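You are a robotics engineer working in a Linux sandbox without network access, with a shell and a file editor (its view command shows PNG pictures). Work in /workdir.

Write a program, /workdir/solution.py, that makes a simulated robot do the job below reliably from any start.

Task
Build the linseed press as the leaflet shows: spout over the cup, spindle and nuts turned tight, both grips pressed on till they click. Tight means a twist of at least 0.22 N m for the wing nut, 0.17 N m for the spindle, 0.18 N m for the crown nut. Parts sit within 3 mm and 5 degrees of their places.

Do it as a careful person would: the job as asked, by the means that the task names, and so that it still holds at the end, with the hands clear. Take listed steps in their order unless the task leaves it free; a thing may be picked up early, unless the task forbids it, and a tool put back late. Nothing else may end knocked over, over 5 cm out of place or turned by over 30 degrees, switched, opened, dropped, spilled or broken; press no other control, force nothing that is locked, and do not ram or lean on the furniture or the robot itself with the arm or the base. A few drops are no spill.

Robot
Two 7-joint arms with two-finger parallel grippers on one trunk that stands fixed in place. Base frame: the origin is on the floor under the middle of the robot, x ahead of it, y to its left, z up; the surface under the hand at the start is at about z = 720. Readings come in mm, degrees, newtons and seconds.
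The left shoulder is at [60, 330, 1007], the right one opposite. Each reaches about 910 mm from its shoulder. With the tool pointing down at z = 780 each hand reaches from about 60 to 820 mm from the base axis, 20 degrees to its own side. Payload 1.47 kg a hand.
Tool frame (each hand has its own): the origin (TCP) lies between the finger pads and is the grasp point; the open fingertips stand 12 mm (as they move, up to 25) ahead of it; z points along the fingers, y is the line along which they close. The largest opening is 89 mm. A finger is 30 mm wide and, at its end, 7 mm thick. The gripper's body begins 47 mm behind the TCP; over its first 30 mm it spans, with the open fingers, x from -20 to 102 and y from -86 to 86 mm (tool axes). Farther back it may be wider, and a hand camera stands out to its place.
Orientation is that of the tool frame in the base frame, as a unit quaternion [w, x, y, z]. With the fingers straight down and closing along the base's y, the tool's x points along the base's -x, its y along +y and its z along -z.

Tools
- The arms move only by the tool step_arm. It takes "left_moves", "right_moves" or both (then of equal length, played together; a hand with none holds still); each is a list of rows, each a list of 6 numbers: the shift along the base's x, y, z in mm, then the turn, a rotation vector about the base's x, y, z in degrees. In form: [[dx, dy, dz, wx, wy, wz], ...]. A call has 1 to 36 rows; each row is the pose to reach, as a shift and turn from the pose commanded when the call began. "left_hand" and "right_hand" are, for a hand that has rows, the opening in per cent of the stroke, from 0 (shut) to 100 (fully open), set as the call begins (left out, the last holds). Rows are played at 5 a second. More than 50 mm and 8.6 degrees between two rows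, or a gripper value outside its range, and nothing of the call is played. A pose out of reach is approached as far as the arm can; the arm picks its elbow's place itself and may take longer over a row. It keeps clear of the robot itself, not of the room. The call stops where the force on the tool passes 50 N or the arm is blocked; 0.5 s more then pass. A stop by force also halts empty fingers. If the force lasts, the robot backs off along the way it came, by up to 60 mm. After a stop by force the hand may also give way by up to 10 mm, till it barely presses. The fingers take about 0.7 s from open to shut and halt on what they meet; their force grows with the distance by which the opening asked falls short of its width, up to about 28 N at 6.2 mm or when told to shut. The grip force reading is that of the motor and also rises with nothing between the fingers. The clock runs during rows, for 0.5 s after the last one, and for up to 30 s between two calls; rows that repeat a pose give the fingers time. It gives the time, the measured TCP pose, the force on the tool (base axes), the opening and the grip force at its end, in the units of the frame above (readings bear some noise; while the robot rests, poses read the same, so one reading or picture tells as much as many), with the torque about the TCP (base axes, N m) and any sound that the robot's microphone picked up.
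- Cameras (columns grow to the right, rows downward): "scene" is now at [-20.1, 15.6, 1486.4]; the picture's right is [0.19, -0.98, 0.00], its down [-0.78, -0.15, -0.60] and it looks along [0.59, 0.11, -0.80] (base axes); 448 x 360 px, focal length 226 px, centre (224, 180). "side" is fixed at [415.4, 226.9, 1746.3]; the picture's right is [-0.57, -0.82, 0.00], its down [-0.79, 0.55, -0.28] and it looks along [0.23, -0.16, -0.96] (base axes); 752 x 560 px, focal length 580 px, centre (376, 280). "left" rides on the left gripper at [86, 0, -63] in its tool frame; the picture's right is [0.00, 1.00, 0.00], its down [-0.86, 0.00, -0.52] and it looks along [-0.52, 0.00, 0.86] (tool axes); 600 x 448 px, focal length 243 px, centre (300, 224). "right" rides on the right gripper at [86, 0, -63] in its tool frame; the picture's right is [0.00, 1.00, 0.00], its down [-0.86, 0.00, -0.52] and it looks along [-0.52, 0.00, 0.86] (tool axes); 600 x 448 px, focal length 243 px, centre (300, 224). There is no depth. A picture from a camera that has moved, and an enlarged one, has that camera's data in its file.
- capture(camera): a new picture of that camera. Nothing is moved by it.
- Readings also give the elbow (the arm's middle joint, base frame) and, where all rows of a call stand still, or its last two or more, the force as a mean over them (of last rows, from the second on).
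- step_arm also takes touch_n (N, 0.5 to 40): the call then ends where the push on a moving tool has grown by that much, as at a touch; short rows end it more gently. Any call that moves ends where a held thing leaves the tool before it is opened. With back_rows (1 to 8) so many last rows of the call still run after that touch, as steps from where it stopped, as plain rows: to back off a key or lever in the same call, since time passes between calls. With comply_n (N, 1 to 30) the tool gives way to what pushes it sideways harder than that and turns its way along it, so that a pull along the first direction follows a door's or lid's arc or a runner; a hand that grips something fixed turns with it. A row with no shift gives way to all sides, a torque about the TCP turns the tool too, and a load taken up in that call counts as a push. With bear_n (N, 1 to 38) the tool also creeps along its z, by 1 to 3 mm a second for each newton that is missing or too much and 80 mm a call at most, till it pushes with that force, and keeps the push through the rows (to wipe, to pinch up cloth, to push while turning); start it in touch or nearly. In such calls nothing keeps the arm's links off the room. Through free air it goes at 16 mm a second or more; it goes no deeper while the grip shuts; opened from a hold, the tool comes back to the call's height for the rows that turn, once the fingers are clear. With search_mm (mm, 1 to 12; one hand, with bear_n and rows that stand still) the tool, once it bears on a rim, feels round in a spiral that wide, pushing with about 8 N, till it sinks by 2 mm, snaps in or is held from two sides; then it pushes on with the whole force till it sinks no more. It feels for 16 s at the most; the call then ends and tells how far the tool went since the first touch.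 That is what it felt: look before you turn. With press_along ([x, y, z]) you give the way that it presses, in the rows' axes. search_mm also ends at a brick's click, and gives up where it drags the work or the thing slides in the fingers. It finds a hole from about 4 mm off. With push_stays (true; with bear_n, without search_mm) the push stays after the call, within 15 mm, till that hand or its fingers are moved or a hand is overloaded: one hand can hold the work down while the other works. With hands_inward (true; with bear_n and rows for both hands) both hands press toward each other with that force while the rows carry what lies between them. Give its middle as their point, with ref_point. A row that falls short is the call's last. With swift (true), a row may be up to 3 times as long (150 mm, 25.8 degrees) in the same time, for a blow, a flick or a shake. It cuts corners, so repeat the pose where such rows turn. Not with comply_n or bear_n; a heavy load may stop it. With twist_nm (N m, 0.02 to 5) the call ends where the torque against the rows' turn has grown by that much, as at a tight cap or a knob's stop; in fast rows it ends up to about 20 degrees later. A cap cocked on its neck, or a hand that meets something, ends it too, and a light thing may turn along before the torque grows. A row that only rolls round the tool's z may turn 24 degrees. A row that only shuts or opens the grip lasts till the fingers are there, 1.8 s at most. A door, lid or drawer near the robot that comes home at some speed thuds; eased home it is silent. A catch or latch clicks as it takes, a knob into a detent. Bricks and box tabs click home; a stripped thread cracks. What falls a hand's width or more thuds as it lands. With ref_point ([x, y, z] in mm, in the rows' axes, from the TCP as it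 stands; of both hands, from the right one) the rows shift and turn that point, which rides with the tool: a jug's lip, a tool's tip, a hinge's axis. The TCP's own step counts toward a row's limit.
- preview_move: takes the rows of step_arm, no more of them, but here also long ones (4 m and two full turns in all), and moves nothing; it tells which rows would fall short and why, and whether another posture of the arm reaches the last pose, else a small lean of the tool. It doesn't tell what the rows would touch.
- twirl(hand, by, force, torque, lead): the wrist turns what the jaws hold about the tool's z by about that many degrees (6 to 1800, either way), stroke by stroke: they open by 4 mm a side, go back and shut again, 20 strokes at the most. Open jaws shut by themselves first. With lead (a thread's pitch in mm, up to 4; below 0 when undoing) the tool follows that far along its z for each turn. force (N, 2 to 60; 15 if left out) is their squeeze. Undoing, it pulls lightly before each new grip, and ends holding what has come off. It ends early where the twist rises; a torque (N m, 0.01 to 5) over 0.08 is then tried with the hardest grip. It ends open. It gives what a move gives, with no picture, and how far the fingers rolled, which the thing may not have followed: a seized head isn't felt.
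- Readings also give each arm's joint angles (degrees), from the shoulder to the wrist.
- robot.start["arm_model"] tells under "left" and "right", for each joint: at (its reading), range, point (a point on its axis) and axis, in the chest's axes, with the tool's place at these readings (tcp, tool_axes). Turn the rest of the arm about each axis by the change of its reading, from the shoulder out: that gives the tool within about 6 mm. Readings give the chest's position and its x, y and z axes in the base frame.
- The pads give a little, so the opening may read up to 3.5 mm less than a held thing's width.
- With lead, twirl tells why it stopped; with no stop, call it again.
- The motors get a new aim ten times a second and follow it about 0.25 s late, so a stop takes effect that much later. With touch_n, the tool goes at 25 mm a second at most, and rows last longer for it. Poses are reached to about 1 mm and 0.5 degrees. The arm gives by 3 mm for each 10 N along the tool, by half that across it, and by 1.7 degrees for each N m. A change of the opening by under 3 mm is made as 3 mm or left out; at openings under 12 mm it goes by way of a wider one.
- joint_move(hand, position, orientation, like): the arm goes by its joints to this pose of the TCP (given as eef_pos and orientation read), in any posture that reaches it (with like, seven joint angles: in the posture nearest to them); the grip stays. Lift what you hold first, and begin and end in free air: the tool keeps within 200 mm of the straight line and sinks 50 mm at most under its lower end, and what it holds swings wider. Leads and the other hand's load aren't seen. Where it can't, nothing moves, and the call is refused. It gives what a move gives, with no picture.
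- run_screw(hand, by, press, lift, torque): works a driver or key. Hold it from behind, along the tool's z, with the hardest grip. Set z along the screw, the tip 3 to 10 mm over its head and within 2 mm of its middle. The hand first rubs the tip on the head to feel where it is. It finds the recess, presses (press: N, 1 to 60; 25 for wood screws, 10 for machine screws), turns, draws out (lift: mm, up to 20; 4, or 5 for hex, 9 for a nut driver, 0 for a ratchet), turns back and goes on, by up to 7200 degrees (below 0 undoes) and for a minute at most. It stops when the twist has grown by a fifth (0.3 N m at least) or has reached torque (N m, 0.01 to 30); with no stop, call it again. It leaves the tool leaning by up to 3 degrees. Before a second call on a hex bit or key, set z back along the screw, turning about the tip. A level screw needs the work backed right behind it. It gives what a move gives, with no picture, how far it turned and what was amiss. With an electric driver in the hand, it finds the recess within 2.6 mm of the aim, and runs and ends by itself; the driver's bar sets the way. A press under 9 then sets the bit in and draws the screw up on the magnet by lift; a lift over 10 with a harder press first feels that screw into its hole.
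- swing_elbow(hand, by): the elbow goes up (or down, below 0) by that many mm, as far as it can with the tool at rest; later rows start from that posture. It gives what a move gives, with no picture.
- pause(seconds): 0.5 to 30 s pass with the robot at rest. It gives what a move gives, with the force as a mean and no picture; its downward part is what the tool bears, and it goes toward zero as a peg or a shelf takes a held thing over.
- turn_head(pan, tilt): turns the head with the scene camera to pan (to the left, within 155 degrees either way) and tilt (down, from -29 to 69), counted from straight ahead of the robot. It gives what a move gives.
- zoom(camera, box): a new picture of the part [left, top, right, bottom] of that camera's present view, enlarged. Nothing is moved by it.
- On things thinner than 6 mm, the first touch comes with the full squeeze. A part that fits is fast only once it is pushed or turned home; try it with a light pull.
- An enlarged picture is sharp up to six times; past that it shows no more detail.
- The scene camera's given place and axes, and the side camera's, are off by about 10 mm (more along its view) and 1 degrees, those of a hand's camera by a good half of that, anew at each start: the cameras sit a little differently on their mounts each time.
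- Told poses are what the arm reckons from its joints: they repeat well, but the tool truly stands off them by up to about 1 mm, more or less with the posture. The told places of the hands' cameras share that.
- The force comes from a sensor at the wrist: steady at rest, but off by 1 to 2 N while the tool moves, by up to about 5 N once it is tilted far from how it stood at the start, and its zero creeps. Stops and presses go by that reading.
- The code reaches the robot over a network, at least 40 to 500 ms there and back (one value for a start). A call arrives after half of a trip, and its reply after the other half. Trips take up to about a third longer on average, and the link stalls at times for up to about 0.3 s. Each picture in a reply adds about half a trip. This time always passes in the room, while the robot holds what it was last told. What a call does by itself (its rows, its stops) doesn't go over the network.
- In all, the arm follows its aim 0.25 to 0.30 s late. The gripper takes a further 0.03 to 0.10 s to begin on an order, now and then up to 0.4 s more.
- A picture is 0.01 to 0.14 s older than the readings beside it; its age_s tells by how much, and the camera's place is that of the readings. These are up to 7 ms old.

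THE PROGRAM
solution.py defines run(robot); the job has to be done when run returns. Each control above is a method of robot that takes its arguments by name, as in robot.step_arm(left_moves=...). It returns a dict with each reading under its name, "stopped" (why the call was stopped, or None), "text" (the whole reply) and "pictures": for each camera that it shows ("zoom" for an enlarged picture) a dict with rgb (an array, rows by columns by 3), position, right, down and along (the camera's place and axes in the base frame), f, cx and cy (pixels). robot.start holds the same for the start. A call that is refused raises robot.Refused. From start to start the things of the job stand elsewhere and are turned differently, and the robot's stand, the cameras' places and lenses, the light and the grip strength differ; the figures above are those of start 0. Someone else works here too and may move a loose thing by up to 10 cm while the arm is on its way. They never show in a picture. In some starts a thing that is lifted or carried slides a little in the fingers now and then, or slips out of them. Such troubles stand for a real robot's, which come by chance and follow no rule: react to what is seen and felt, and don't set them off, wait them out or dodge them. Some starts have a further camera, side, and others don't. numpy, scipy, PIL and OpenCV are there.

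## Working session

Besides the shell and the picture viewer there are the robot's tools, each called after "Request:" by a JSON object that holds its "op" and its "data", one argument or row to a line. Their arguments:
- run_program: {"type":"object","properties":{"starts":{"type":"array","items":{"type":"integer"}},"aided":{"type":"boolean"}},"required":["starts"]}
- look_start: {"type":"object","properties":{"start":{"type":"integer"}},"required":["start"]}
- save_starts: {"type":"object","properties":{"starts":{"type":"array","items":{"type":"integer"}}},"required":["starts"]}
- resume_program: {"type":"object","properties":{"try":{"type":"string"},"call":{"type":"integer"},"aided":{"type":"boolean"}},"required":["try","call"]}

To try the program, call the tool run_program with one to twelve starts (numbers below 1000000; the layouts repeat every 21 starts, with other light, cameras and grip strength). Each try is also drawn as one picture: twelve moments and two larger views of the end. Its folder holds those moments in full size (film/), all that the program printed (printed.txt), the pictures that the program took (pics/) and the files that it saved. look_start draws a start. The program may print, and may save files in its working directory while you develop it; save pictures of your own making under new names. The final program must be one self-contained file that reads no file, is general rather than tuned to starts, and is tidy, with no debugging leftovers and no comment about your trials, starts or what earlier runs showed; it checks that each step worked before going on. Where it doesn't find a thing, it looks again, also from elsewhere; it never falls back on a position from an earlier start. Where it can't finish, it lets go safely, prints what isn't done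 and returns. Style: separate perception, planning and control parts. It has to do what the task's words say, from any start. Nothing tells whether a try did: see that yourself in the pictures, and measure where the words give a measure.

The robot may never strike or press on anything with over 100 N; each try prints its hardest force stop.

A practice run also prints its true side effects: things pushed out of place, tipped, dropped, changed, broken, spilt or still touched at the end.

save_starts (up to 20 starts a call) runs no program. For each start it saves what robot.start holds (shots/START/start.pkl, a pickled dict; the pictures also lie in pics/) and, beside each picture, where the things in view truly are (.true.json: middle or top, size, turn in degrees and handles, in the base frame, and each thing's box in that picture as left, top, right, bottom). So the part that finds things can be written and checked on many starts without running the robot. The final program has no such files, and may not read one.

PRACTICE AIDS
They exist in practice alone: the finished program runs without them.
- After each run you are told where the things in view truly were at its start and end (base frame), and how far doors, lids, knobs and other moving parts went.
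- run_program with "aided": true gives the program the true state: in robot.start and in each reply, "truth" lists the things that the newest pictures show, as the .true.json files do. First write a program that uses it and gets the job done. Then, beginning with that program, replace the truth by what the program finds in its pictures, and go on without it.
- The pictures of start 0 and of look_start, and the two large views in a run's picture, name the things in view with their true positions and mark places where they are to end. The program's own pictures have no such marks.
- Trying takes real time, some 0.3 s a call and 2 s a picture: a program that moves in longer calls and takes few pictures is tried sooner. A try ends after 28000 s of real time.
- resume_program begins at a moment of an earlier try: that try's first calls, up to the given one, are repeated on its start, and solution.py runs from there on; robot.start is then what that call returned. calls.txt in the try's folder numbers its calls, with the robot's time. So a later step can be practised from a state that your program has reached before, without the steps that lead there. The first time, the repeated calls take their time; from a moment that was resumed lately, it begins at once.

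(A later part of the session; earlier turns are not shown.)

View /tmp/m.png

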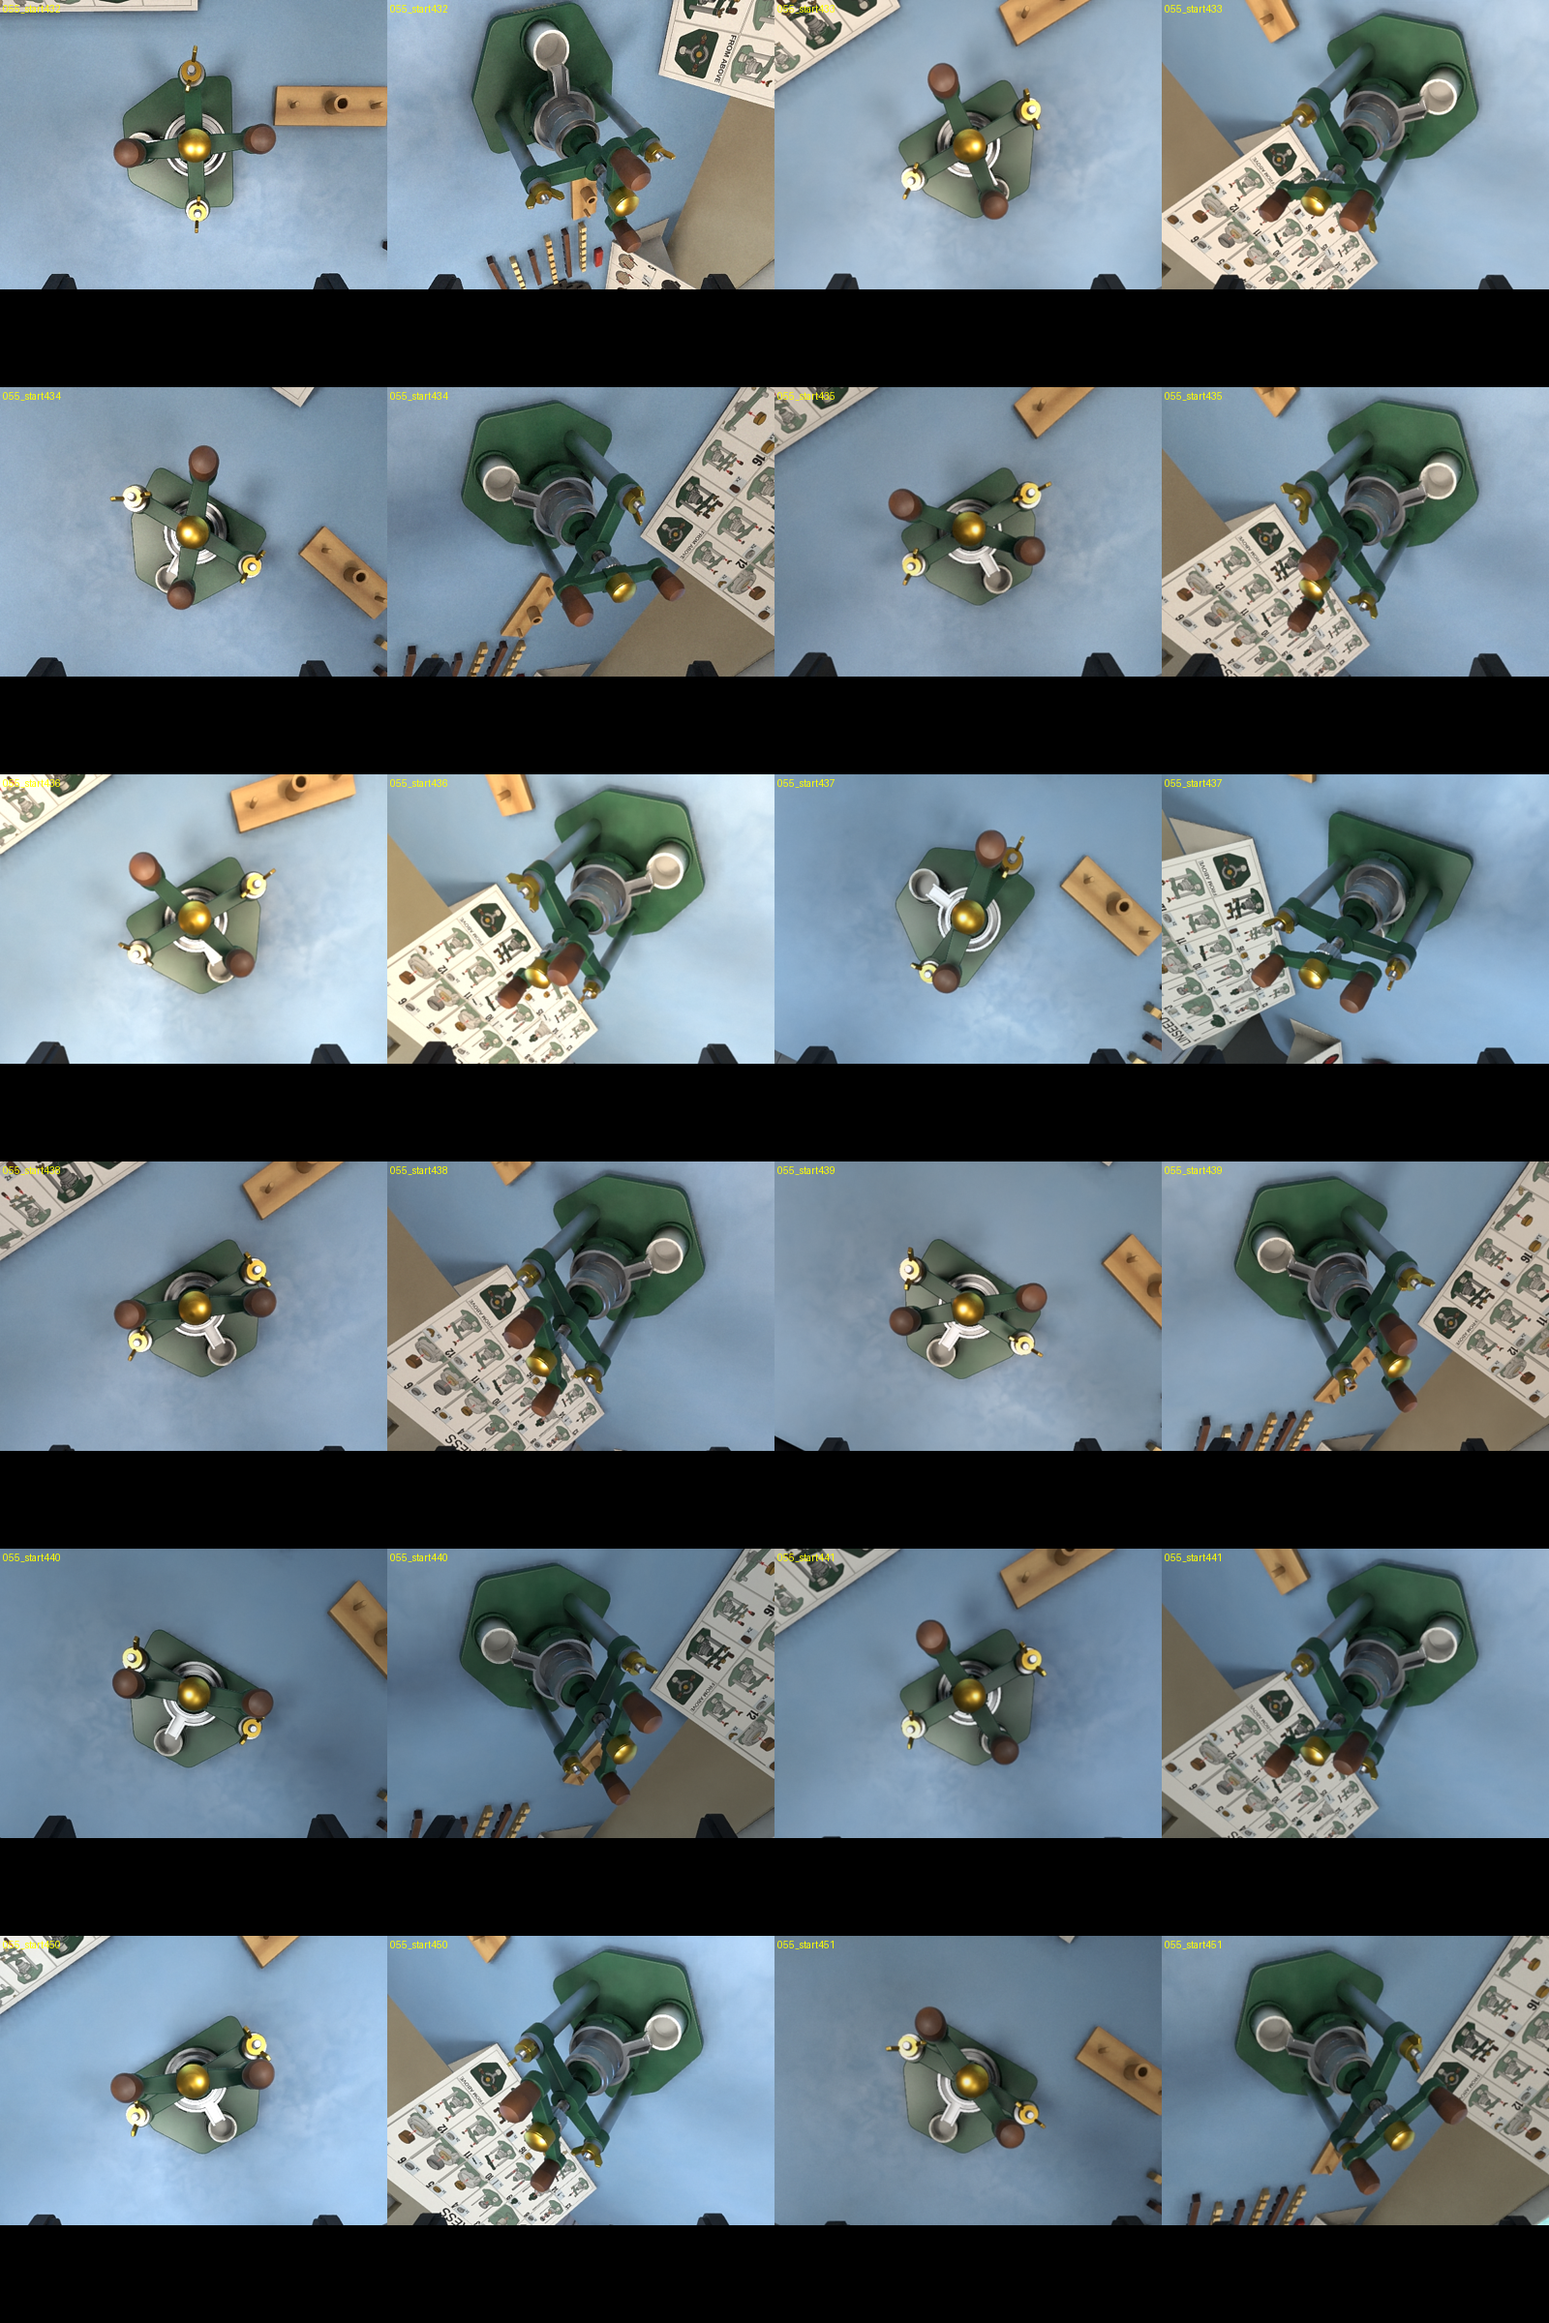

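Request:
{"op": "run_program", "data": {
  "starts": [442,443,444,445,446,447,448,449,452,464,468,473],
  "aided": false
}}

```text
start 442: the program ran to its end; ended at 1427 s after 866 calls; force stops 0; side effects: none; picture: runs/056_start442/film.png
truly, at the start (base frame, mm): press base middle [537.0, 45.0, 811.0], turned -90.0 degrees; catch cup middle [362.0, 160.0, 736.0], turned 12.0 degrees; drip pan middle [707.0, 242.0, 729.0], turned -80.0 degrees; drain plate middle [320.0, 56.0, 726.0], turned 164.0 degrees; cage ring middle [298.0, 271.0, 731.0], turned -78.0 degrees; cage ring middle [534.0, 227.0, 731.0], turned 134.0 degrees; cage ring middle [468.0, 320.0, 731.0], turned -9.0 degrees; linseed puck middle [774.0, -47.0, 732.0], turned -65.0 degrees; press piston middle [755.0, -270.0, 738.0], turned 156.0 degrees; crosshead middle [677.0, 51.0, 732.0], turned 102.0 degrees; pillar middle [685.0, -82.0, 794.0], turned -92.0 degrees; thick washer middle [516.0, -193.0, 723.0], turned -179.0 degrees; pillar middle [681.0, -202.0, 794.0], turned -92.0 degrees; thick washer middle [363.0, -100.0, 723.0], turned 84.0 degrees; turning bar middle [588.0, -163.0, 734.0], turned 75.0 degrees; wing nut middle [371.0, -248.0, 730.0], turned -30.0 degrees
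truly, at the end (base frame, mm): press base middle [537.0, 45.0, 811.0], turned -90.0 degrees; catch cup middle [483.0, 45.0, 751.0], turned 27.0 degrees; drip pan middle [549.0, 46.0, 781.0], turned -90.0 degrees; drain plate middle [561.0, 46.0, 782.0], turned 149.0 degrees; cage ring middle [562.0, 45.0, 823.0], turned -105.0 degrees; cage ring middle [562.0, 46.0, 805.0], turned 103.0 degrees; cage ring middle [562.0, 46.0, 787.0], turned -23.0 degrees; linseed puck middle [561.0, 46.0, 800.0], turned -35.0 degrees; press piston middle [562.0, 45.0, 830.0], turned -174.0 degrees; crosshead middle [562.0, 46.0, 872.0], turned 90.0 degrees; pillar middle [562.0, -23.0, 797.0], turned -90.0 degrees; thick washer middle [562.0, 114.0, 881.0], turned -149.0 degrees; pillar middle [562.0, 114.0, 797.0], turned -44.0 degrees; thick washer middle [563.0, -22.0, 881.0], turned 84.0 degrees; turning bar middle [562.0, 45.0, 930.0], turned 109.0 degrees; wing nut middle [562.0, 113.0, 894.0], turned -50.0 degrees
Trying again: the puck has slid in the fingers.
The wing nut is tight at 0.47 N m.
The wing nut is tight at 0.43 N m.
The spindle is tight at 0.33 N m.
The crown nut is tight at 0.35 N m.
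The press is built.

start 443: the program ran to its end; ended at 1481 s after 879 calls; force stops 0; side effects: none; picture: runs/056_start443/film.png
truly, at the start (base frame, mm): press base middle [620.0, 23.0, 811.0], turned -88.0 degrees; catch cup middle [397.0, -22.0, 736.0], turned 139.0 degrees; drip pan middle [575.0, 204.0, 729.0], turned -125.0 degrees; drain plate middle [509.0, 385.0, 726.0], turned 171.0 degrees; cage ring middle [724.0, 203.0, 731.0], turned 148.0 degrees; cage ring middle [618.0, 345.0, 731.0], turned 165.0 degrees; cage ring middle [440.0, 156.0, 731.0], turned 53.0 degrees; linseed puck middle [771.0, 0.0, 732.0], turned 88.0 degrees; press piston middle [532.0, -167.0, 738.0], turned -97.0 degrees; crosshead middle [616.0, -233.0, 732.0], turned -95.0 degrees; pillar middle [709.0, -139.0, 794.0], turned -89.0 degrees; thick washer middle [519.0, -260.0, 723.0], turned -101.0 degrees; pillar middle [711.0, -259.0, 794.0], turned -89.0 degrees; thick washer middle [427.0, -154.0, 723.0], turned -87.0 degrees; turning bar middle [867.0, -228.0, 734.0], turned -160.0 degrees; wing nut middle [306.0, -128.0, 730.0], turned -34.0 degrees
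truly, at the end (base frame, mm): press base middle [620.0, 23.0, 811.0], turned -88.0 degrees; catch cup middle [566.0, 21.0, 751.0], turned 170.0 degrees; drip pan middle [633.0, 23.0, 781.0], turned -88.0 degrees; drain plate middle [645.0, 24.0, 782.0], turned 128.0 degrees; cage ring middle [645.0, 23.0, 805.0], turned 121.0 degrees; cage ring middle [644.0, 24.0, 787.0], turned 150.0 degrees; cage ring middle [645.0, 23.0, 823.0], turned 44.0 degrees; linseed puck middle [645.0, 24.0, 800.0], turned 101.0 degrees; press piston middle [645.0, 23.0, 830.0], turned -82.0 degrees; crosshead middle [644.0, 24.0, 872.0], turned -88.0 degrees; pillar middle [642.0, 92.0, 797.0], turned -59.0 degrees; thick washer middle [647.0, -45.0, 881.0], turned -85.0 degrees; pillar middle [647.0, -44.0, 797.0], turned -43.0 degrees; thick washer middle [642.0, 92.0, 881.0], turned -58.0 degrees; turning bar middle [644.0, 24.0, 930.0], turned -107.0 degrees; wing nut middle [642.0, 92.0, 894.0], turned -71.0 degrees
The wing nut is tight at 0.43 N m.
The wing nut is tight at 0.44 N m.
The spindle is tight at 0.33 N m.
The crown nut is tight at 0.35 N m.
The press is built.

start 444: the program ran to its end; ended at 1539 s after 852 calls; force stops 0; side effects: none; picture: runs/056_start444/film.png
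truly, at the start (base frame, mm): press base middle [601.0, -106.0, 811.0], turned -91.0 degrees; catch cup middle [565.0, 248.0, 736.0], turned -87.0 degrees; drip pan middle [750.0, 67.0, 729.0], turned -71.0 degrees; drain plate middle [507.0, 154.0, 726.0], turned 6.0 degrees; cage ring middle [414.0, 137.0, 731.0], turned -124.0 degrees; cage ring middle [762.0, -37.0, 731.0], turned -95.0 degrees; cage ring middle [669.0, 189.0, 731.0], turned -43.0 degrees; linseed puck middle [789.0, -156.0, 732.0], turned -167.0 degrees; press piston middle [438.0, -42.0, 738.0], turned -46.0 degrees; crosshead middle [649.0, -323.0, 732.0], turned -88.0 degrees; pillar middle [734.0, -272.0, 794.0], turned -94.0 degrees; thick washer middle [370.0, -429.0, 723.0], turned -92.0 degrees; pillar middle [727.0, -392.0, 794.0], turned -94.0 degrees; thick washer middle [519.0, -239.0, 723.0], turned 6.0 degrees; turning bar middle [533.0, -323.0, 734.0], turned -168.0 degrees; wing nut middle [419.0, -130.0, 730.0], turned -98.0 degrees
truly, at the end (base frame, mm): press base middle [601.0, -106.0, 811.0], turned -91.0 degrees; catch cup middle [547.0, -105.0, 751.0], turned -88.0 degrees; drip pan middle [613.0, -106.0, 781.0], turned -91.0 degrees; drain plate middle [625.0, -105.0, 782.0], turned -25.0 degrees; cage ring middle [626.0, -106.0, 787.0], turned -174.0 degrees; cage ring middle [626.0, -106.0, 823.0], turned 103.0 degrees; cage ring middle [626.0, -106.0, 805.0], turned -83.0 degrees; linseed puck middle [626.0, -106.0, 800.0], turned -154.0 degrees; press piston middle [626.0, -106.0, 830.0], turned -48.0 degrees; crosshead middle [626.0, -106.0, 872.0], turned -91.0 degrees; pillar middle [625.0, -174.0, 797.0], turned -76.0 degrees; thick washer middle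 [627.0, -38.0, 881.0], turned -48.0 degrees; pillar middle [627.0, -38.0, 797.0], turned -76.0 degrees; thick washer middle [625.0, -174.0, 881.0], turned 6.0 degrees; turning bar middle [626.0, -106.0, 930.0], turned -95.0 degrees; wing nut middle [627.0, -38.0, 894.0], turned -170.0 degrees
The wing nut is tight at 0.45 N m.
The wing nut is tight at 0.44 N m.
The spindle is tight at 0.33 N m.
The crown nut is tight at 0.30 N m.
The press is built.

start 445: the program ran to its end; ended at 1424 s after 857 calls; force stops 0; side effects: none; picture: runs/056_start445/film.png
truly, at the start (base frame, mm): press base middle [537.0, -55.0, 811.0], turned -90.0 degrees; catch cup middle [335.0, 260.0, 736.0], turned -119.0 degrees; drip pan middle [701.0, 9.0, 729.0], turned 96.0 degrees; drain plate middle [252.0, 193.0, 726.0], turned -63.0 degrees; cage ring middle [463.0, 167.0, 731.0], turned 78.0 degrees; cage ring middle [340.0, 107.0, 731.0], turned -49.0 degrees; cage ring middle [639.0, 121.0, 731.0], turned -72.0 degrees; linseed puck middle [728.0, 188.0, 732.0], turned 170.0 degrees; press piston middle [398.0, -70.0, 738.0], turned 136.0 degrees; crosshead middle [354.0, -199.0, 732.0], turned -104.0 degrees; pillar middle [684.0, -222.0, 794.0], turned -93.0 degrees; thick washer middle [535.0, -338.0, 723.0], turned -82.0 degrees; pillar middle [677.0, -341.0, 794.0], turned -93.0 degrees; thick washer middle [686.0, -88.0, 723.0], turned -127.0 degrees; turning bar middle [477.0, -246.0, 734.0], turned 30.0 degrees; wing nut middle [417.0, -321.0, 730.0], turned 11.0 degrees
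truly, at the end (base frame, mm): press base middle [537.0, -55.0, 811.0], turned -90.0 degrees; catch cup middle [483.0, -55.0, 751.0], turned -119.0 degrees; drip pan middle [550.0, -55.0, 781.0], turned -90.0 degrees; drain plate middle [561.0, -55.0, 782.0], turned -78.0 degrees; cage ring middle [562.0, -55.0, 823.0], turned 50.0 degrees; cage ring middle [562.0, -55.0, 805.0], turned -47.0 degrees; cage ring middle [561.0, -55.0, 787.0], turned -108.0 degrees; linseed puck middle [561.0, -54.0, 800.0], turned -113.0 degrees; press piston middle [562.0, -55.0, 830.0], turned 121.0 degrees; crosshead middle [561.0, -55.0, 872.0], turned -90.0 degrees; pillar middle [562.0, 12.0, 797.0], turned -60.0 degrees; thick washer middle [563.0, -123.0, 881.0], turned -68.0 degrees; pillar middle [561.0, -123.0, 797.0], turned -75.0 degrees; thick washer middle [562.0, 13.0, 881.0], turned -127.0 degrees; turning bar middle [561.0, -55.0, 930.0], turned 19.0 degrees; wing nut middle [562.0, 13.0, 894.0], turned 9.0 degrees
The wing nut is tight at 0.48 N m.
The wing nut is tight at 0.42 N m.
The spindle is tight at 0.39 N m.
The crown nut is tight at 0.34 N m.
The press is built.

start 446: the program ran to its end; ended at 1470 s after 906 calls; force stops 0; side effects: none; picture: runs/056_start446/film.png
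truly, at the start (base frame, mm): press base middle [569.0, 43.0, 811.0], turned -91.0 degrees; catch cup middle [450.0, 272.0, 736.0], turned -147.0 degrees; drip pan middle [741.0, 189.0, 729.0], turned 174.0 degrees; drain plate middle [700.0, 390.0, 726.0], turned -176.0 degrees; cage ring middle [326.0, 230.0, 731.0], turned 92.0 degrees; cage ring middle [614.0, 244.0, 731.0], turned 67.0 degrees; cage ring middle [665.0, 467.0, 731.0], turned 167.0 degrees; linseed puck middle [517.0, 191.0, 732.0], turned 81.0 degrees; press piston middle [379.0, -215.0, 738.0], turned 125.0 degrees; crosshead middle [594.0, -212.0, 732.0], turned -50.0 degrees; pillar middle [710.0, -129.0, 794.0], turned -82.0 degrees; thick washer middle [648.0, -107.0, 723.0], turned 63.0 degrees; pillar middle [727.0, -247.0, 794.0], turned -82.0 degrees; thick washer middle [447.0, -99.0, 723.0], turned 20.0 degrees; turning bar middle [451.0, 26.0, 734.0], turned 90.0 degrees; wing nut middle [459.0, -199.0, 730.0], turned 141.0 degrees
truly, at the end (base frame, mm): press base middle [569.0, 43.0, 811.0], turned -91.0 degrees; catch cup middle [515.0, 44.0, 751.0], turned -149.0 degrees; drip pan middle [582.0, 43.0, 781.0], turned -91.0 degrees; drain plate middle [593.0, 43.0, 782.0], turned 166.0 degrees; cage ring middle [593.0, 42.0, 787.0], turned 75.0 degrees; cage ring middle [593.0, 42.0, 823.0], turned 40.0 degrees; cage ring middle [593.0, 42.0, 805.0], turned 102.0 degrees; linseed puck middle [593.0, 43.0, 800.0], turned 75.0 degrees; press piston middle [594.0, 43.0, 830.0], turned 158.0 degrees; crosshead middle [594.0, 43.0, 872.0], turned 89.0 degrees; pillar middle [595.0, 110.0, 797.0], turned -47.0 degrees; thick washer middle [592.0, -26.0, 881.0], turned 74.0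 degrees; pillar middle [592.0, -25.0, 797.0], turned -76.0 degrees; thick washer middle [595.0, 110.0, 881.0], turned 49.0 degrees; turning bar middle [594.0, 43.0, 930.0], turned 160.0 degrees; wing nut middle [595.0, 111.0, 894.0], turned 142.0 degrees
Trying again: the piston slipped out of the fingers.
The wing nut is tight at 0.42 N m.
Trying again: the wing nut slipped out of the fingers.
Trying again: the wing nut slipped out of the fingers.
The wing nut is tight at 0.45 N m.
The spindle is tight at 0.36 N m.
The crown nut is tight at 0.32 N m.
The press is built.

start 447: the program ran to its end; ended at 1669 s after 936 calls; force stops 0; side effects: none; picture: runs/056_start447/film.png
truly, at the start (base frame, mm): press base middle [600.0, -39.0, 811.0], turned -93.0 degrees; catch cup middle [568.0, 198.0, 736.0], turned 138.0 degrees; drip pan middle [757.0, 150.0, 729.0], turned 30.0 degrees; drain plate middle [492.0, 274.0, 726.0], turned 106.0 degrees; cage ring middle [411.0, 326.0, 731.0], turned -64.0 degrees; cage ring middle [684.0, 305.0, 731.0], turned -79.0 degrees; cage ring middle [786.0, -26.0, 731.0], turned 25.0 degrees; linseed puck middle [713.0, -193.0, 732.0], turned 2.0 degrees; press piston middle [502.0, -328.0, 738.0], turned -14.0 degrees; crosshead middle [916.0, -244.0, 732.0], turned 112.0 degrees; pillar middle [648.0, -193.0, 794.0], turned -91.0 degrees; thick washer middle [565.0, -374.0, 723.0], turned -154.0 degrees; pillar middle [645.0, -313.0, 794.0], turned -91.0 degrees; thick washer middle [477.0, -58.0, 723.0], turned 97.0 degrees; turning bar middle [579.0, -262.0, 734.0], turned -84.0 degrees; wing nut middle [364.0, -40.0, 730.0], turned -142.0 degrees
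truly, at the end (base frame, mm): press base middle [600.0, -38.0, 811.0], turned -94.0 degrees; catch cup middle [547.0, -35.0, 751.0], turned 135.0 degrees; drip pan middle [613.0, -39.0, 781.0], turned -94.0 degrees; drain plate middle [625.0, -40.0, 782.0], turned 86.0 degrees; cage ring middle [624.0, -39.0, 787.0], turned -84.0 degrees; cage ring middle [624.0, -40.0, 805.0], turned -127.0 degrees; cage ring middle [624.0, -40.0, 823.0], turned 40.0 degrees; linseed puck middle [625.0, -40.0, 800.0], turned 71.0 degrees; press piston middle [625.0, -40.0, 830.0], turned 12.0 degrees; crosshead middle [625.0, -40.0, 872.0], turned -94.0 degrees; pillar middle [630.0, 28.0, 797.0], turned -47.0 degrees; thick washer middle [622.0, -108.0, 881.0], turned -127.0 degrees; pillar middle [620.0, -108.0, 797.0], turned -64.0 degrees; thick washer middle [628.0, 28.0, 881.0], turned 102.0 degrees; turning bar middle [625.0, -40.0, 930.0], turned -166.0 degrees; wing nut middle [629.0, 28.0, 894.0], turned -173.0 degrees
The wing nut is tight at 0.44 N m.
Trying again: the wing nut slipped out of the fingers.
The wing nut is tight at 0.51 N m.
The spindle is tight at 0.31 N m.
The crown nut is tight at 0.26 N m.
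The press is built.

start 448: the program ran to its end; ended at 1439 s after 915 calls; force stops 0; side effects: none; picture: runs/056_start448/film.png
truly, at the start (base frame, mm): press base middle [575.0, 43.0, 811.0], turned -88.0 degrees; catch cup middle [405.0, -20.0, 736.0], turned 126.0 degrees; drip pan middle [778.0, 198.0, 729.0], turned 21.0 degrees; drain plate middle [564.0, 205.0, 726.0], turned -153.0 degrees; cage ring middle [523.0, 313.0, 731.0], turned -63.0 degrees; cage ring middle [409.0, 405.0, 731.0], turned 179.0 degrees; cage ring middle [640.0, 278.0, 731.0], turned 99.0 degrees; linseed puck middle [750.0, 23.0, 732.0], turned -18.0 degrees; press piston middle [505.0, -182.0, 738.0], turned 74.0 degrees; crosshead middle [371.0, -272.0, 732.0], turned 103.0 degrees; pillar middle [747.0, -68.0, 794.0], turned -99.0 degrees; thick washer middle [433.0, 66.0, 723.0], turned 179.0 degrees; pillar middle [727.0, -187.0, 794.0], turned -100.0 degrees; thick washer middle [474.0, -108.0, 723.0], turned -27.0 degrees; turning bar middle [597.0, -208.0, 734.0], turned 95.0 degrees; wing nut middle [724.0, -258.0, 730.0], turned 44.0 degrees
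truly, at the end (base frame, mm): press base middle [575.0, 43.0, 811.0], turned -88.0 degrees; catch cup middle [521.0, 41.0, 751.0], turned 158.0 degrees; drip pan middle [587.0, 44.0, 781.0], turned -87.0 degrees; drain plate middle [599.0, 44.0, 782.0], turned 173.0 degrees; cage ring middle [599.0, 44.0, 787.0], turned -107.0 degrees; cage ring middle [599.0, 43.0, 805.0], turned 116.0 degrees; cage ring middle [599.0, 43.0, 823.0], turned 58.0 degrees; linseed puck middle [599.0, 44.0, 800.0], turned -51.0 degrees; press piston middle [599.0, 44.0, 830.0], turned 92.0 degrees; crosshead middle [600.0, 43.0, 872.0], turned 92.0 degrees; pillar middle [602.0, -24.0, 797.0], turned -75.0 degrees; thick washer middle [603.0, -24.0, 881.0], turned 166.0 degrees; pillar middle [597.0, 112.0, 797.0], turned -44.0 degrees; thick washer middle [598.0, 111.0, 881.0], turned -11.0 degrees; turning bar middle [600.0, 43.0, 930.0], turned 45.0 degrees; wing nut middle [602.0, -24.0, 894.0], turned 12.0 degrees
The wing nut is tight at 0.43 N m.
The wing nut is tight at 0.45 N m.
Trying again: the spindle is not where it was.
The spindle is tight at 0.36 N m.
The crown nut is tight at 0.31 N m.
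The press is built.

start 449: the program ran to its end; ended at 1581 s after 913 calls; force stops 0; side effects: none; picture: runs/056_start449/film.png
truly, at the start (base frame, mm): press base middle [545.0, 106.0, 811.0], turned -89.0 degrees; catch cup middle [683.0, 338.0, 736.0], turned 6.0 degrees; drip pan middle [720.0, 233.0, 729.0], turned 105.0 degrees; drain plate middle [311.0, 102.0, 726.0], turned 12.0 degrees; cage ring middle [697.0, 96.0, 731.0], turned -9.0 degrees; cage ring middle [450.0, 305.0, 731.0], turned 102.0 degrees; cage ring middle [575.0, 337.0, 731.0], turned 102.0 degrees; linseed puck middle [533.0, 432.0, 732.0], turned 25.0 degrees; press piston middle [731.0, 2.0, 738.0], turned 97.0 degrees; crosshead middle [749.0, -175.0, 732.0], turned 88.0 degrees; pillar middle [677.0, -110.0, 794.0], turned -90.0 degrees; thick washer middle [354.0, -209.0, 723.0], turned -84.0 degrees; pillar middle [677.0, -230.0, 794.0], turned -90.0 degrees; thick washer middle [324.0, -90.0, 723.0], turned 164.0 degrees; turning bar middle [547.0, -144.0, 734.0], turned -85.0 degrees; wing nut middle [607.0, -78.0, 730.0], turned 113.0 degrees
truly, at the end (base frame, mm): press base middle [545.0, 107.0, 811.0], turned -89.0 degrees; catch cup middle [492.0, 105.0, 751.0], turned -8.0 degrees; drip pan middle [558.0, 107.0, 781.0], turned -89.0 degrees; drain plate middle [570.0, 108.0, 782.0], turned -3.0 degrees; cage ring middle [570.0, 108.0, 823.0], turned -20.0 degrees; cage ring middle [570.0, 107.0, 805.0], turned 39.0 degrees; cage ring middle [570.0, 108.0, 787.0], turned 55.0 degrees; linseed puck middle [570.0, 109.0, 800.0], turned -36.0 degrees; press piston middle [571.0, 108.0, 830.0], turned 82.0 degrees; crosshead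 middle [571.0, 108.0, 872.0], turned 91.0 degrees; pillar middle [569.0, 175.0, 797.0], turned -43.0 degrees; thick washer middle [569.0, 176.0, 881.0], turned -44.0 degrees; pillar middle [572.0, 39.0, 797.0], turned -68.0 degrees; thick washer middle [573.0, 39.0, 881.0], turned -162.0 degrees; turning bar middle [571.0, 108.0, 930.0], turned -40.0 degrees; wing nut middle [569.0, 175.0, 894.0], turned 145.0 degrees
Trying again: the crosshead is not where it was.
Trying again: the crosshead slipped out of the fingers.
The wing nut is tight at 0.45 N m.
The wing nut is tight at 0.49 N m.
The spindle is tight at 0.33 N m.
Trying again: the place for the bar is not clearly seen.
The crown nut is tight at 0.33 N m.
The press is built.

start 452: the program ran to its end; ended at 1550 s after 951 calls; force stops 0; side effects: none; picture: runs/056_start452/film.png
truly, at the start (base frame, mm): press base middle [580.0, -19.0, 811.0], turned 170.0 degrees; catch cup middle [756.0, 158.0, 736.0], turned 18.0 degrees; drip pan middle [896.0, -155.0, 729.0], turned -86.0 degrees; drain plate middle [382.0, 105.0, 726.0], turned 96.0 degrees; cage ring middle [615.0, 331.0, 731.0], turned -94.0 degrees; cage ring middle [754.0, -88.0, 731.0], turned 153.0 degrees; cage ring middle [701.0, 247.0, 731.0], turned 86.0 degrees; linseed puck middle [530.0, 197.0, 732.0], turned -173.0 degrees; press piston middle [418.0, -250.0, 738.0], turned 67.0 degrees; crosshead middle [652.0, -218.0, 732.0], turned -84.0 degrees; pillar middle [738.0, -231.0, 794.0], turned -96.0 degrees; thick washer middle [629.0, -378.0, 723.0], turned -36.0 degrees; pillar middle [727.0, -350.0, 794.0], turned -96.0 degrees; thick washer middle [511.0, -217.0, 723.0], turned 21.0 degrees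; turning bar middle [343.0, -365.0, 734.0], turned 107.0 degrees; wing nut middle [916.0, -259.0, 730.0], turned 133.0 degrees
truly, at the end (base frame, mm): press base middle [580.0, -19.0, 811.0], turned 170.0 degrees; catch cup middle [590.0, 33.0, 751.0], turned -22.0 degrees; drip pan middle [578.0, -32.0, 781.0], turned 170.0 degrees; drain plate middle [576.0, -44.0, 782.0], turned 85.0 degrees; cage ring middle [576.0, -44.0, 787.0], turned -134.0 degrees; cage ring middle [575.0, -45.0, 823.0], turned 163.0 degrees; cage ring middle [575.0, -45.0, 805.0], turned 47.0 degrees; linseed puck middle [576.0, -44.0, 800.0], turned 158.0 degrees; press piston middle [575.0, -45.0, 830.0], turned 87.0 degrees; crosshead middle [576.0, -44.0, 872.0], turned -10.0 degrees; pillar middle [508.0, -32.0, 797.0], turned -69.0 degrees; thick washer middle [508.0, -33.0, 881.0], turned -31.0 degrees; pillar middle [642.0, -55.0, 797.0], turned -70.0 degrees; thick washer middle [643.0, -56.0, 881.0], turned 18.0 degrees; turning bar middle [576.0, -44.0, 930.0], turned -80.0 degrees; wing nut middle [509.0, -32.0, 894.0], turned 178.0 degrees
The wing nut is tight at 0.43 N m.
The wing nut is tight at 0.43 N m.
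The spindle is tight at 0.39 N m.
The crown nut is tight at 0.32 N m.
The press is built.

start 464: the program ran to its end; ended at 1615 s after 915 calls; force stops 0; side effects: none; picture: runs/056_start464/film.png
truly, at the start (base frame, mm): press base middle [620.0, 23.0, 811.0], turned -88.0 degrees; catch cup middle [397.0, -22.0, 736.0], turned 139.0 degrees; drip pan middle [575.0, 204.0, 729.0], turned -125.0 degrees; drain plate middle [509.0, 385.0, 726.0], turned 171.0 degrees; cage ring middle [724.0, 203.0, 731.0], turned 148.0 degrees; cage ring middle [618.0, 345.0, 731.0], turned 165.0 degrees; cage ring middle [440.0, 156.0, 731.0], turned 53.0 degrees; linseed puck middle [771.0, 0.0, 732.0], turned 88.0 degrees; press piston middle [532.0, -167.0, 738.0], turned -97.0 degrees; crosshead middle [616.0, -233.0, 732.0], turned -95.0 degrees; pillar middle [709.0, -139.0, 794.0], turned -89.0 degrees; thick washer middle [519.0, -260.0, 723.0], turned -101.0 degrees; pillar middle [711.0, -259.0, 794.0], turned -89.0 degrees; thick washer middle [427.0, -154.0, 723.0], turned -87.0 degrees; turning bar middle [867.0, -228.0, 734.0], turned -160.0 degrees; wing nut middle [306.0, -128.0, 730.0], turned -34.0 degrees
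truly, at the end (base frame, mm): press base middle [620.0, 23.0, 811.0], turned -88.0 degrees; catch cup middle [566.0, 21.0, 751.0], turned 111.0 degrees; drip pan middle [633.0, 23.0, 781.0], turned -88.0 degrees; drain plate middle [645.0, 24.0, 782.0], turned 128.0 degrees; cage ring middle [645.0, 24.0, 805.0], turned 121.0 degrees; cage ring middle [644.0, 25.0, 787.0], turned 120.0 degrees; cage ring middle [645.0, 24.0, 823.0], turned 45.0 degrees; linseed puck middle [644.0, 25.0, 800.0], turned 102.0 degrees; press piston middle [645.0, 24.0, 830.0], turned -82.0 degrees; crosshead middle [645.0, 24.0, 872.0], turned -88.0 degrees; pillar middle [642.0, 92.0, 797.0], turned -57.0 degrees; thick washer middle [648.0, -44.0, 881.0], turned -85.0 degrees; pillar middle [647.0, -44.0, 797.0], turned -57.0 degrees; thick washer middle [642.0, 91.0, 881.0], turned -73.0 degrees; turning bar middle [645.0, 24.0, 930.0], turned 179.0 degrees; wing nut middle [642.0, 92.0, 894.0], turned -47.0 degrees
Trying again: the cup is not where it was.
The wing nut is tight at 0.43 N m.
The wing nut is tight at 0.47 N m.
The spindle is tight at 0.34 N m.
Trying again: the place for the bar is not clearly seen.
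The crown nut is tight at 0.30 N m.
The press is built.

start 468: the program ran to its end; ended at 1579 s after 854 calls; force stops 0; side effects: none; picture: runs/056_start468/film.png
truly, at the start (base frame, mm): press base middle [600.0, -39.0, 811.0], turned -93.0 degrees; catch cup middle [568.0, 198.0, 736.0], turned 138.0 degrees; drip pan middle [757.0, 150.0, 729.0], turned 30.0 degrees; drain plate middle [492.0, 274.0, 726.0], turned 106.0 degrees; cage ring middle [411.0, 326.0, 731.0], turned -64.0 degrees; cage ring middle [684.0, 305.0, 731.0], turned -79.0 degrees; cage ring middle [786.0, -26.0, 731.0], turned 25.0 degrees; linseed puck middle [713.0, -193.0, 732.0], turned 2.0 degrees; press piston middle [502.0, -328.0, 738.0], turned -14.0 degrees; crosshead middle [916.0, -244.0, 732.0], turned 112.0 degrees; pillar middle [648.0, -193.0, 794.0], turned -91.0 degrees; thick washer middle [565.0, -374.0, 723.0], turned -154.0 degrees; pillar middle [645.0, -313.0, 794.0], turned -91.0 degrees; thick washer middle [477.0, -58.0, 723.0], turned 97.0 degrees; turning bar middle [579.0, -262.0, 734.0], turned -84.0 degrees; wing nut middle [364.0, -40.0, 730.0], turned -142.0 degrees
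truly, at the end (base frame, mm): press base middle [600.0, -39.0, 811.0], turned -94.0 degrees; catch cup middle [547.0, -36.0, 751.0], turned 135.0 degrees; drip pan middle [613.0, -39.0, 781.0], turned -94.0 degrees; drain plate middle [625.0, -40.0, 782.0], turned 84.0 degrees; cage ring middle [624.0, -40.0, 787.0], turned -87.0 degrees; cage ring middle [625.0, -40.0, 805.0], turned -128.0 degrees; cage ring middle [625.0, -40.0, 823.0], turned -21.0 degrees; linseed puck middle [624.0, -40.0, 800.0], turned -111.0 degrees; press piston middle [624.0, -40.0, 830.0], turned 13.0 degrees; crosshead middle [625.0, -39.0, 872.0], turned -94.0 degrees; pillar middle [630.0, 28.0, 797.0], turned -77.0 degrees; thick washer middle [621.0, -107.0, 881.0], turned -127.0 degrees; pillar middle [621.0, -108.0, 797.0], turned -64.0 degrees; thick washer middle [630.0, 28.0, 881.0], turned 101.0 degrees; turning bar middle [626.0, -40.0, 930.0], turned -165.0 degrees; wing nut middle [629.0, 28.0, 894.0], turned -172.0 degrees
The wing nut is tight at 0.43 N m.
The wing nut is tight at 0.49 N m.
The spindle is tight at 0.34 N m.
The crown nut is tight at 0.33 N m.
The press is built.

start 473: the program ran to its end; ended at 1865 s after 1040 calls; force stops 0; side effects: none; picture: runs/056_start473/film.png
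truly, at the start (base frame, mm): press base middle [580.0, -19.0, 811.0], turned 170.0 degrees; catch cup middle [756.0, 158.0, 736.0], turned 18.0 degrees; drip pan middle [896.0, -154.0, 729.0], turned -86.0 degrees; drain plate middle [382.0, 105.0, 726.0], turned 96.0 degrees; cage ring middle [615.0, 331.0, 731.0], turned -94.0 degrees; cage ring middle [754.0, -88.0, 731.0], turned 153.0 degrees; cage ring middle [701.0, 247.0, 731.0], turned 86.0 degrees; linseed puck middle [530.0, 197.0, 732.0], turned -173.0 degrees; press piston middle [418.0, -250.0, 738.0], turned 67.0 degrees; crosshead middle [652.0, -217.0, 732.0], turned -84.0 degrees; pillar middle [738.0, -231.0, 794.0], turned -96.0 degrees; thick washer middle [629.0, -378.0, 723.0], turned -36.0 degrees; pillar middle [727.0, -350.0, 794.0], turned -96.0 degrees; thick washer middle [511.0, -217.0, 723.0], turned 21.0 degrees; turning bar middle [343.0, -364.0, 734.0], turned 107.0 degrees; wing nut middle [916.0, -259.0, 730.0], turned 133.0 degrees
truly, at the end (base frame, mm): press base middle [580.0, -19.0, 811.0], turned 170.0 degrees; catch cup middle [589.0, 34.0, 751.0], turned -22.0 degrees; drip pan middle [578.0, -32.0, 781.0], turned 170.0 degrees; drain plate middle [576.0, -43.0, 782.0], turned 80.0 degrees; cage ring middle [575.0, -44.0, 787.0], turned -130.0 degrees; cage ring middle [576.0, -44.0, 823.0], turned 162.0 degrees; cage ring middle [575.0, -44.0, 805.0], turned -4.0 degrees; linseed puck middle [575.0, -43.0, 800.0], turned 156.0 degrees; press piston middle [576.0, -44.0, 830.0], turned 86.0 degrees; crosshead middle [575.0, -44.0, 872.0], turned -10.0 degrees; pillar middle [642.0, -55.0, 797.0], turned -71.0 degrees; thick washer middle [509.0, -31.0, 881.0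], turned -31.0 degrees; pillar middle [508.0, -32.0, 797.0], turned -54.0 degrees; thick washer middle [643.0, -55.0, 881.0], turned 20.0 degrees; turning bar middle [575.0, -44.0, 930.0], turned -81.0 degrees; wing nut middle [509.0, -32.0, 894.0], turned -166.0 degrees
Trying again: the ring slipped out of the fingers.
Trying again: the piston slipped out of the fingers.
The wing nut is tight at 0.50 N m.
The wing nut is tight at 0.48 N m.
The spindle is tight at 0.35 N m.
The crown nut is tight at 0.35 N m.
The press is built.
```

```bash
cd /workdir && python3 dev/last.py 056_start442 056_start443 056_start444 056_start445 056_start446 056_start447 056_start448 056_start449 056_start452 056_start464 056_start468 056_start473; cmp solution.py dev/solution_055.py && echo same; wc -l solution.py; cat dev/last.py
```

```text
same
3077 solution.py
import sys,glob,re
from PIL import Image, ImageDraw
runs=sys.argv[1:]
W=400
rows=(len(runs)+1)//2
im=Image.new('RGB',(W*4,W*rows))
for i,r in enumerate(runs):
    fs=sorted(glob.glob(f'/workdir/runs/{r}/pics/*.png'),key=lambda f:int(re.findall(r'(\d+)_[a-z]+\.png',f)[0]))
    for j,f in enumerate(fs[-2:]):
        p=Image.open(f).convert('RGB'); p.thumbnail((W,W)); 
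        ImageDraw.Draw(p).text((3,3),r,fill=(255,255,0))
        im.paste(p,((2*(i%2)+j)*W,(i//2)*W))
im.save('/tmp/m.png')
```

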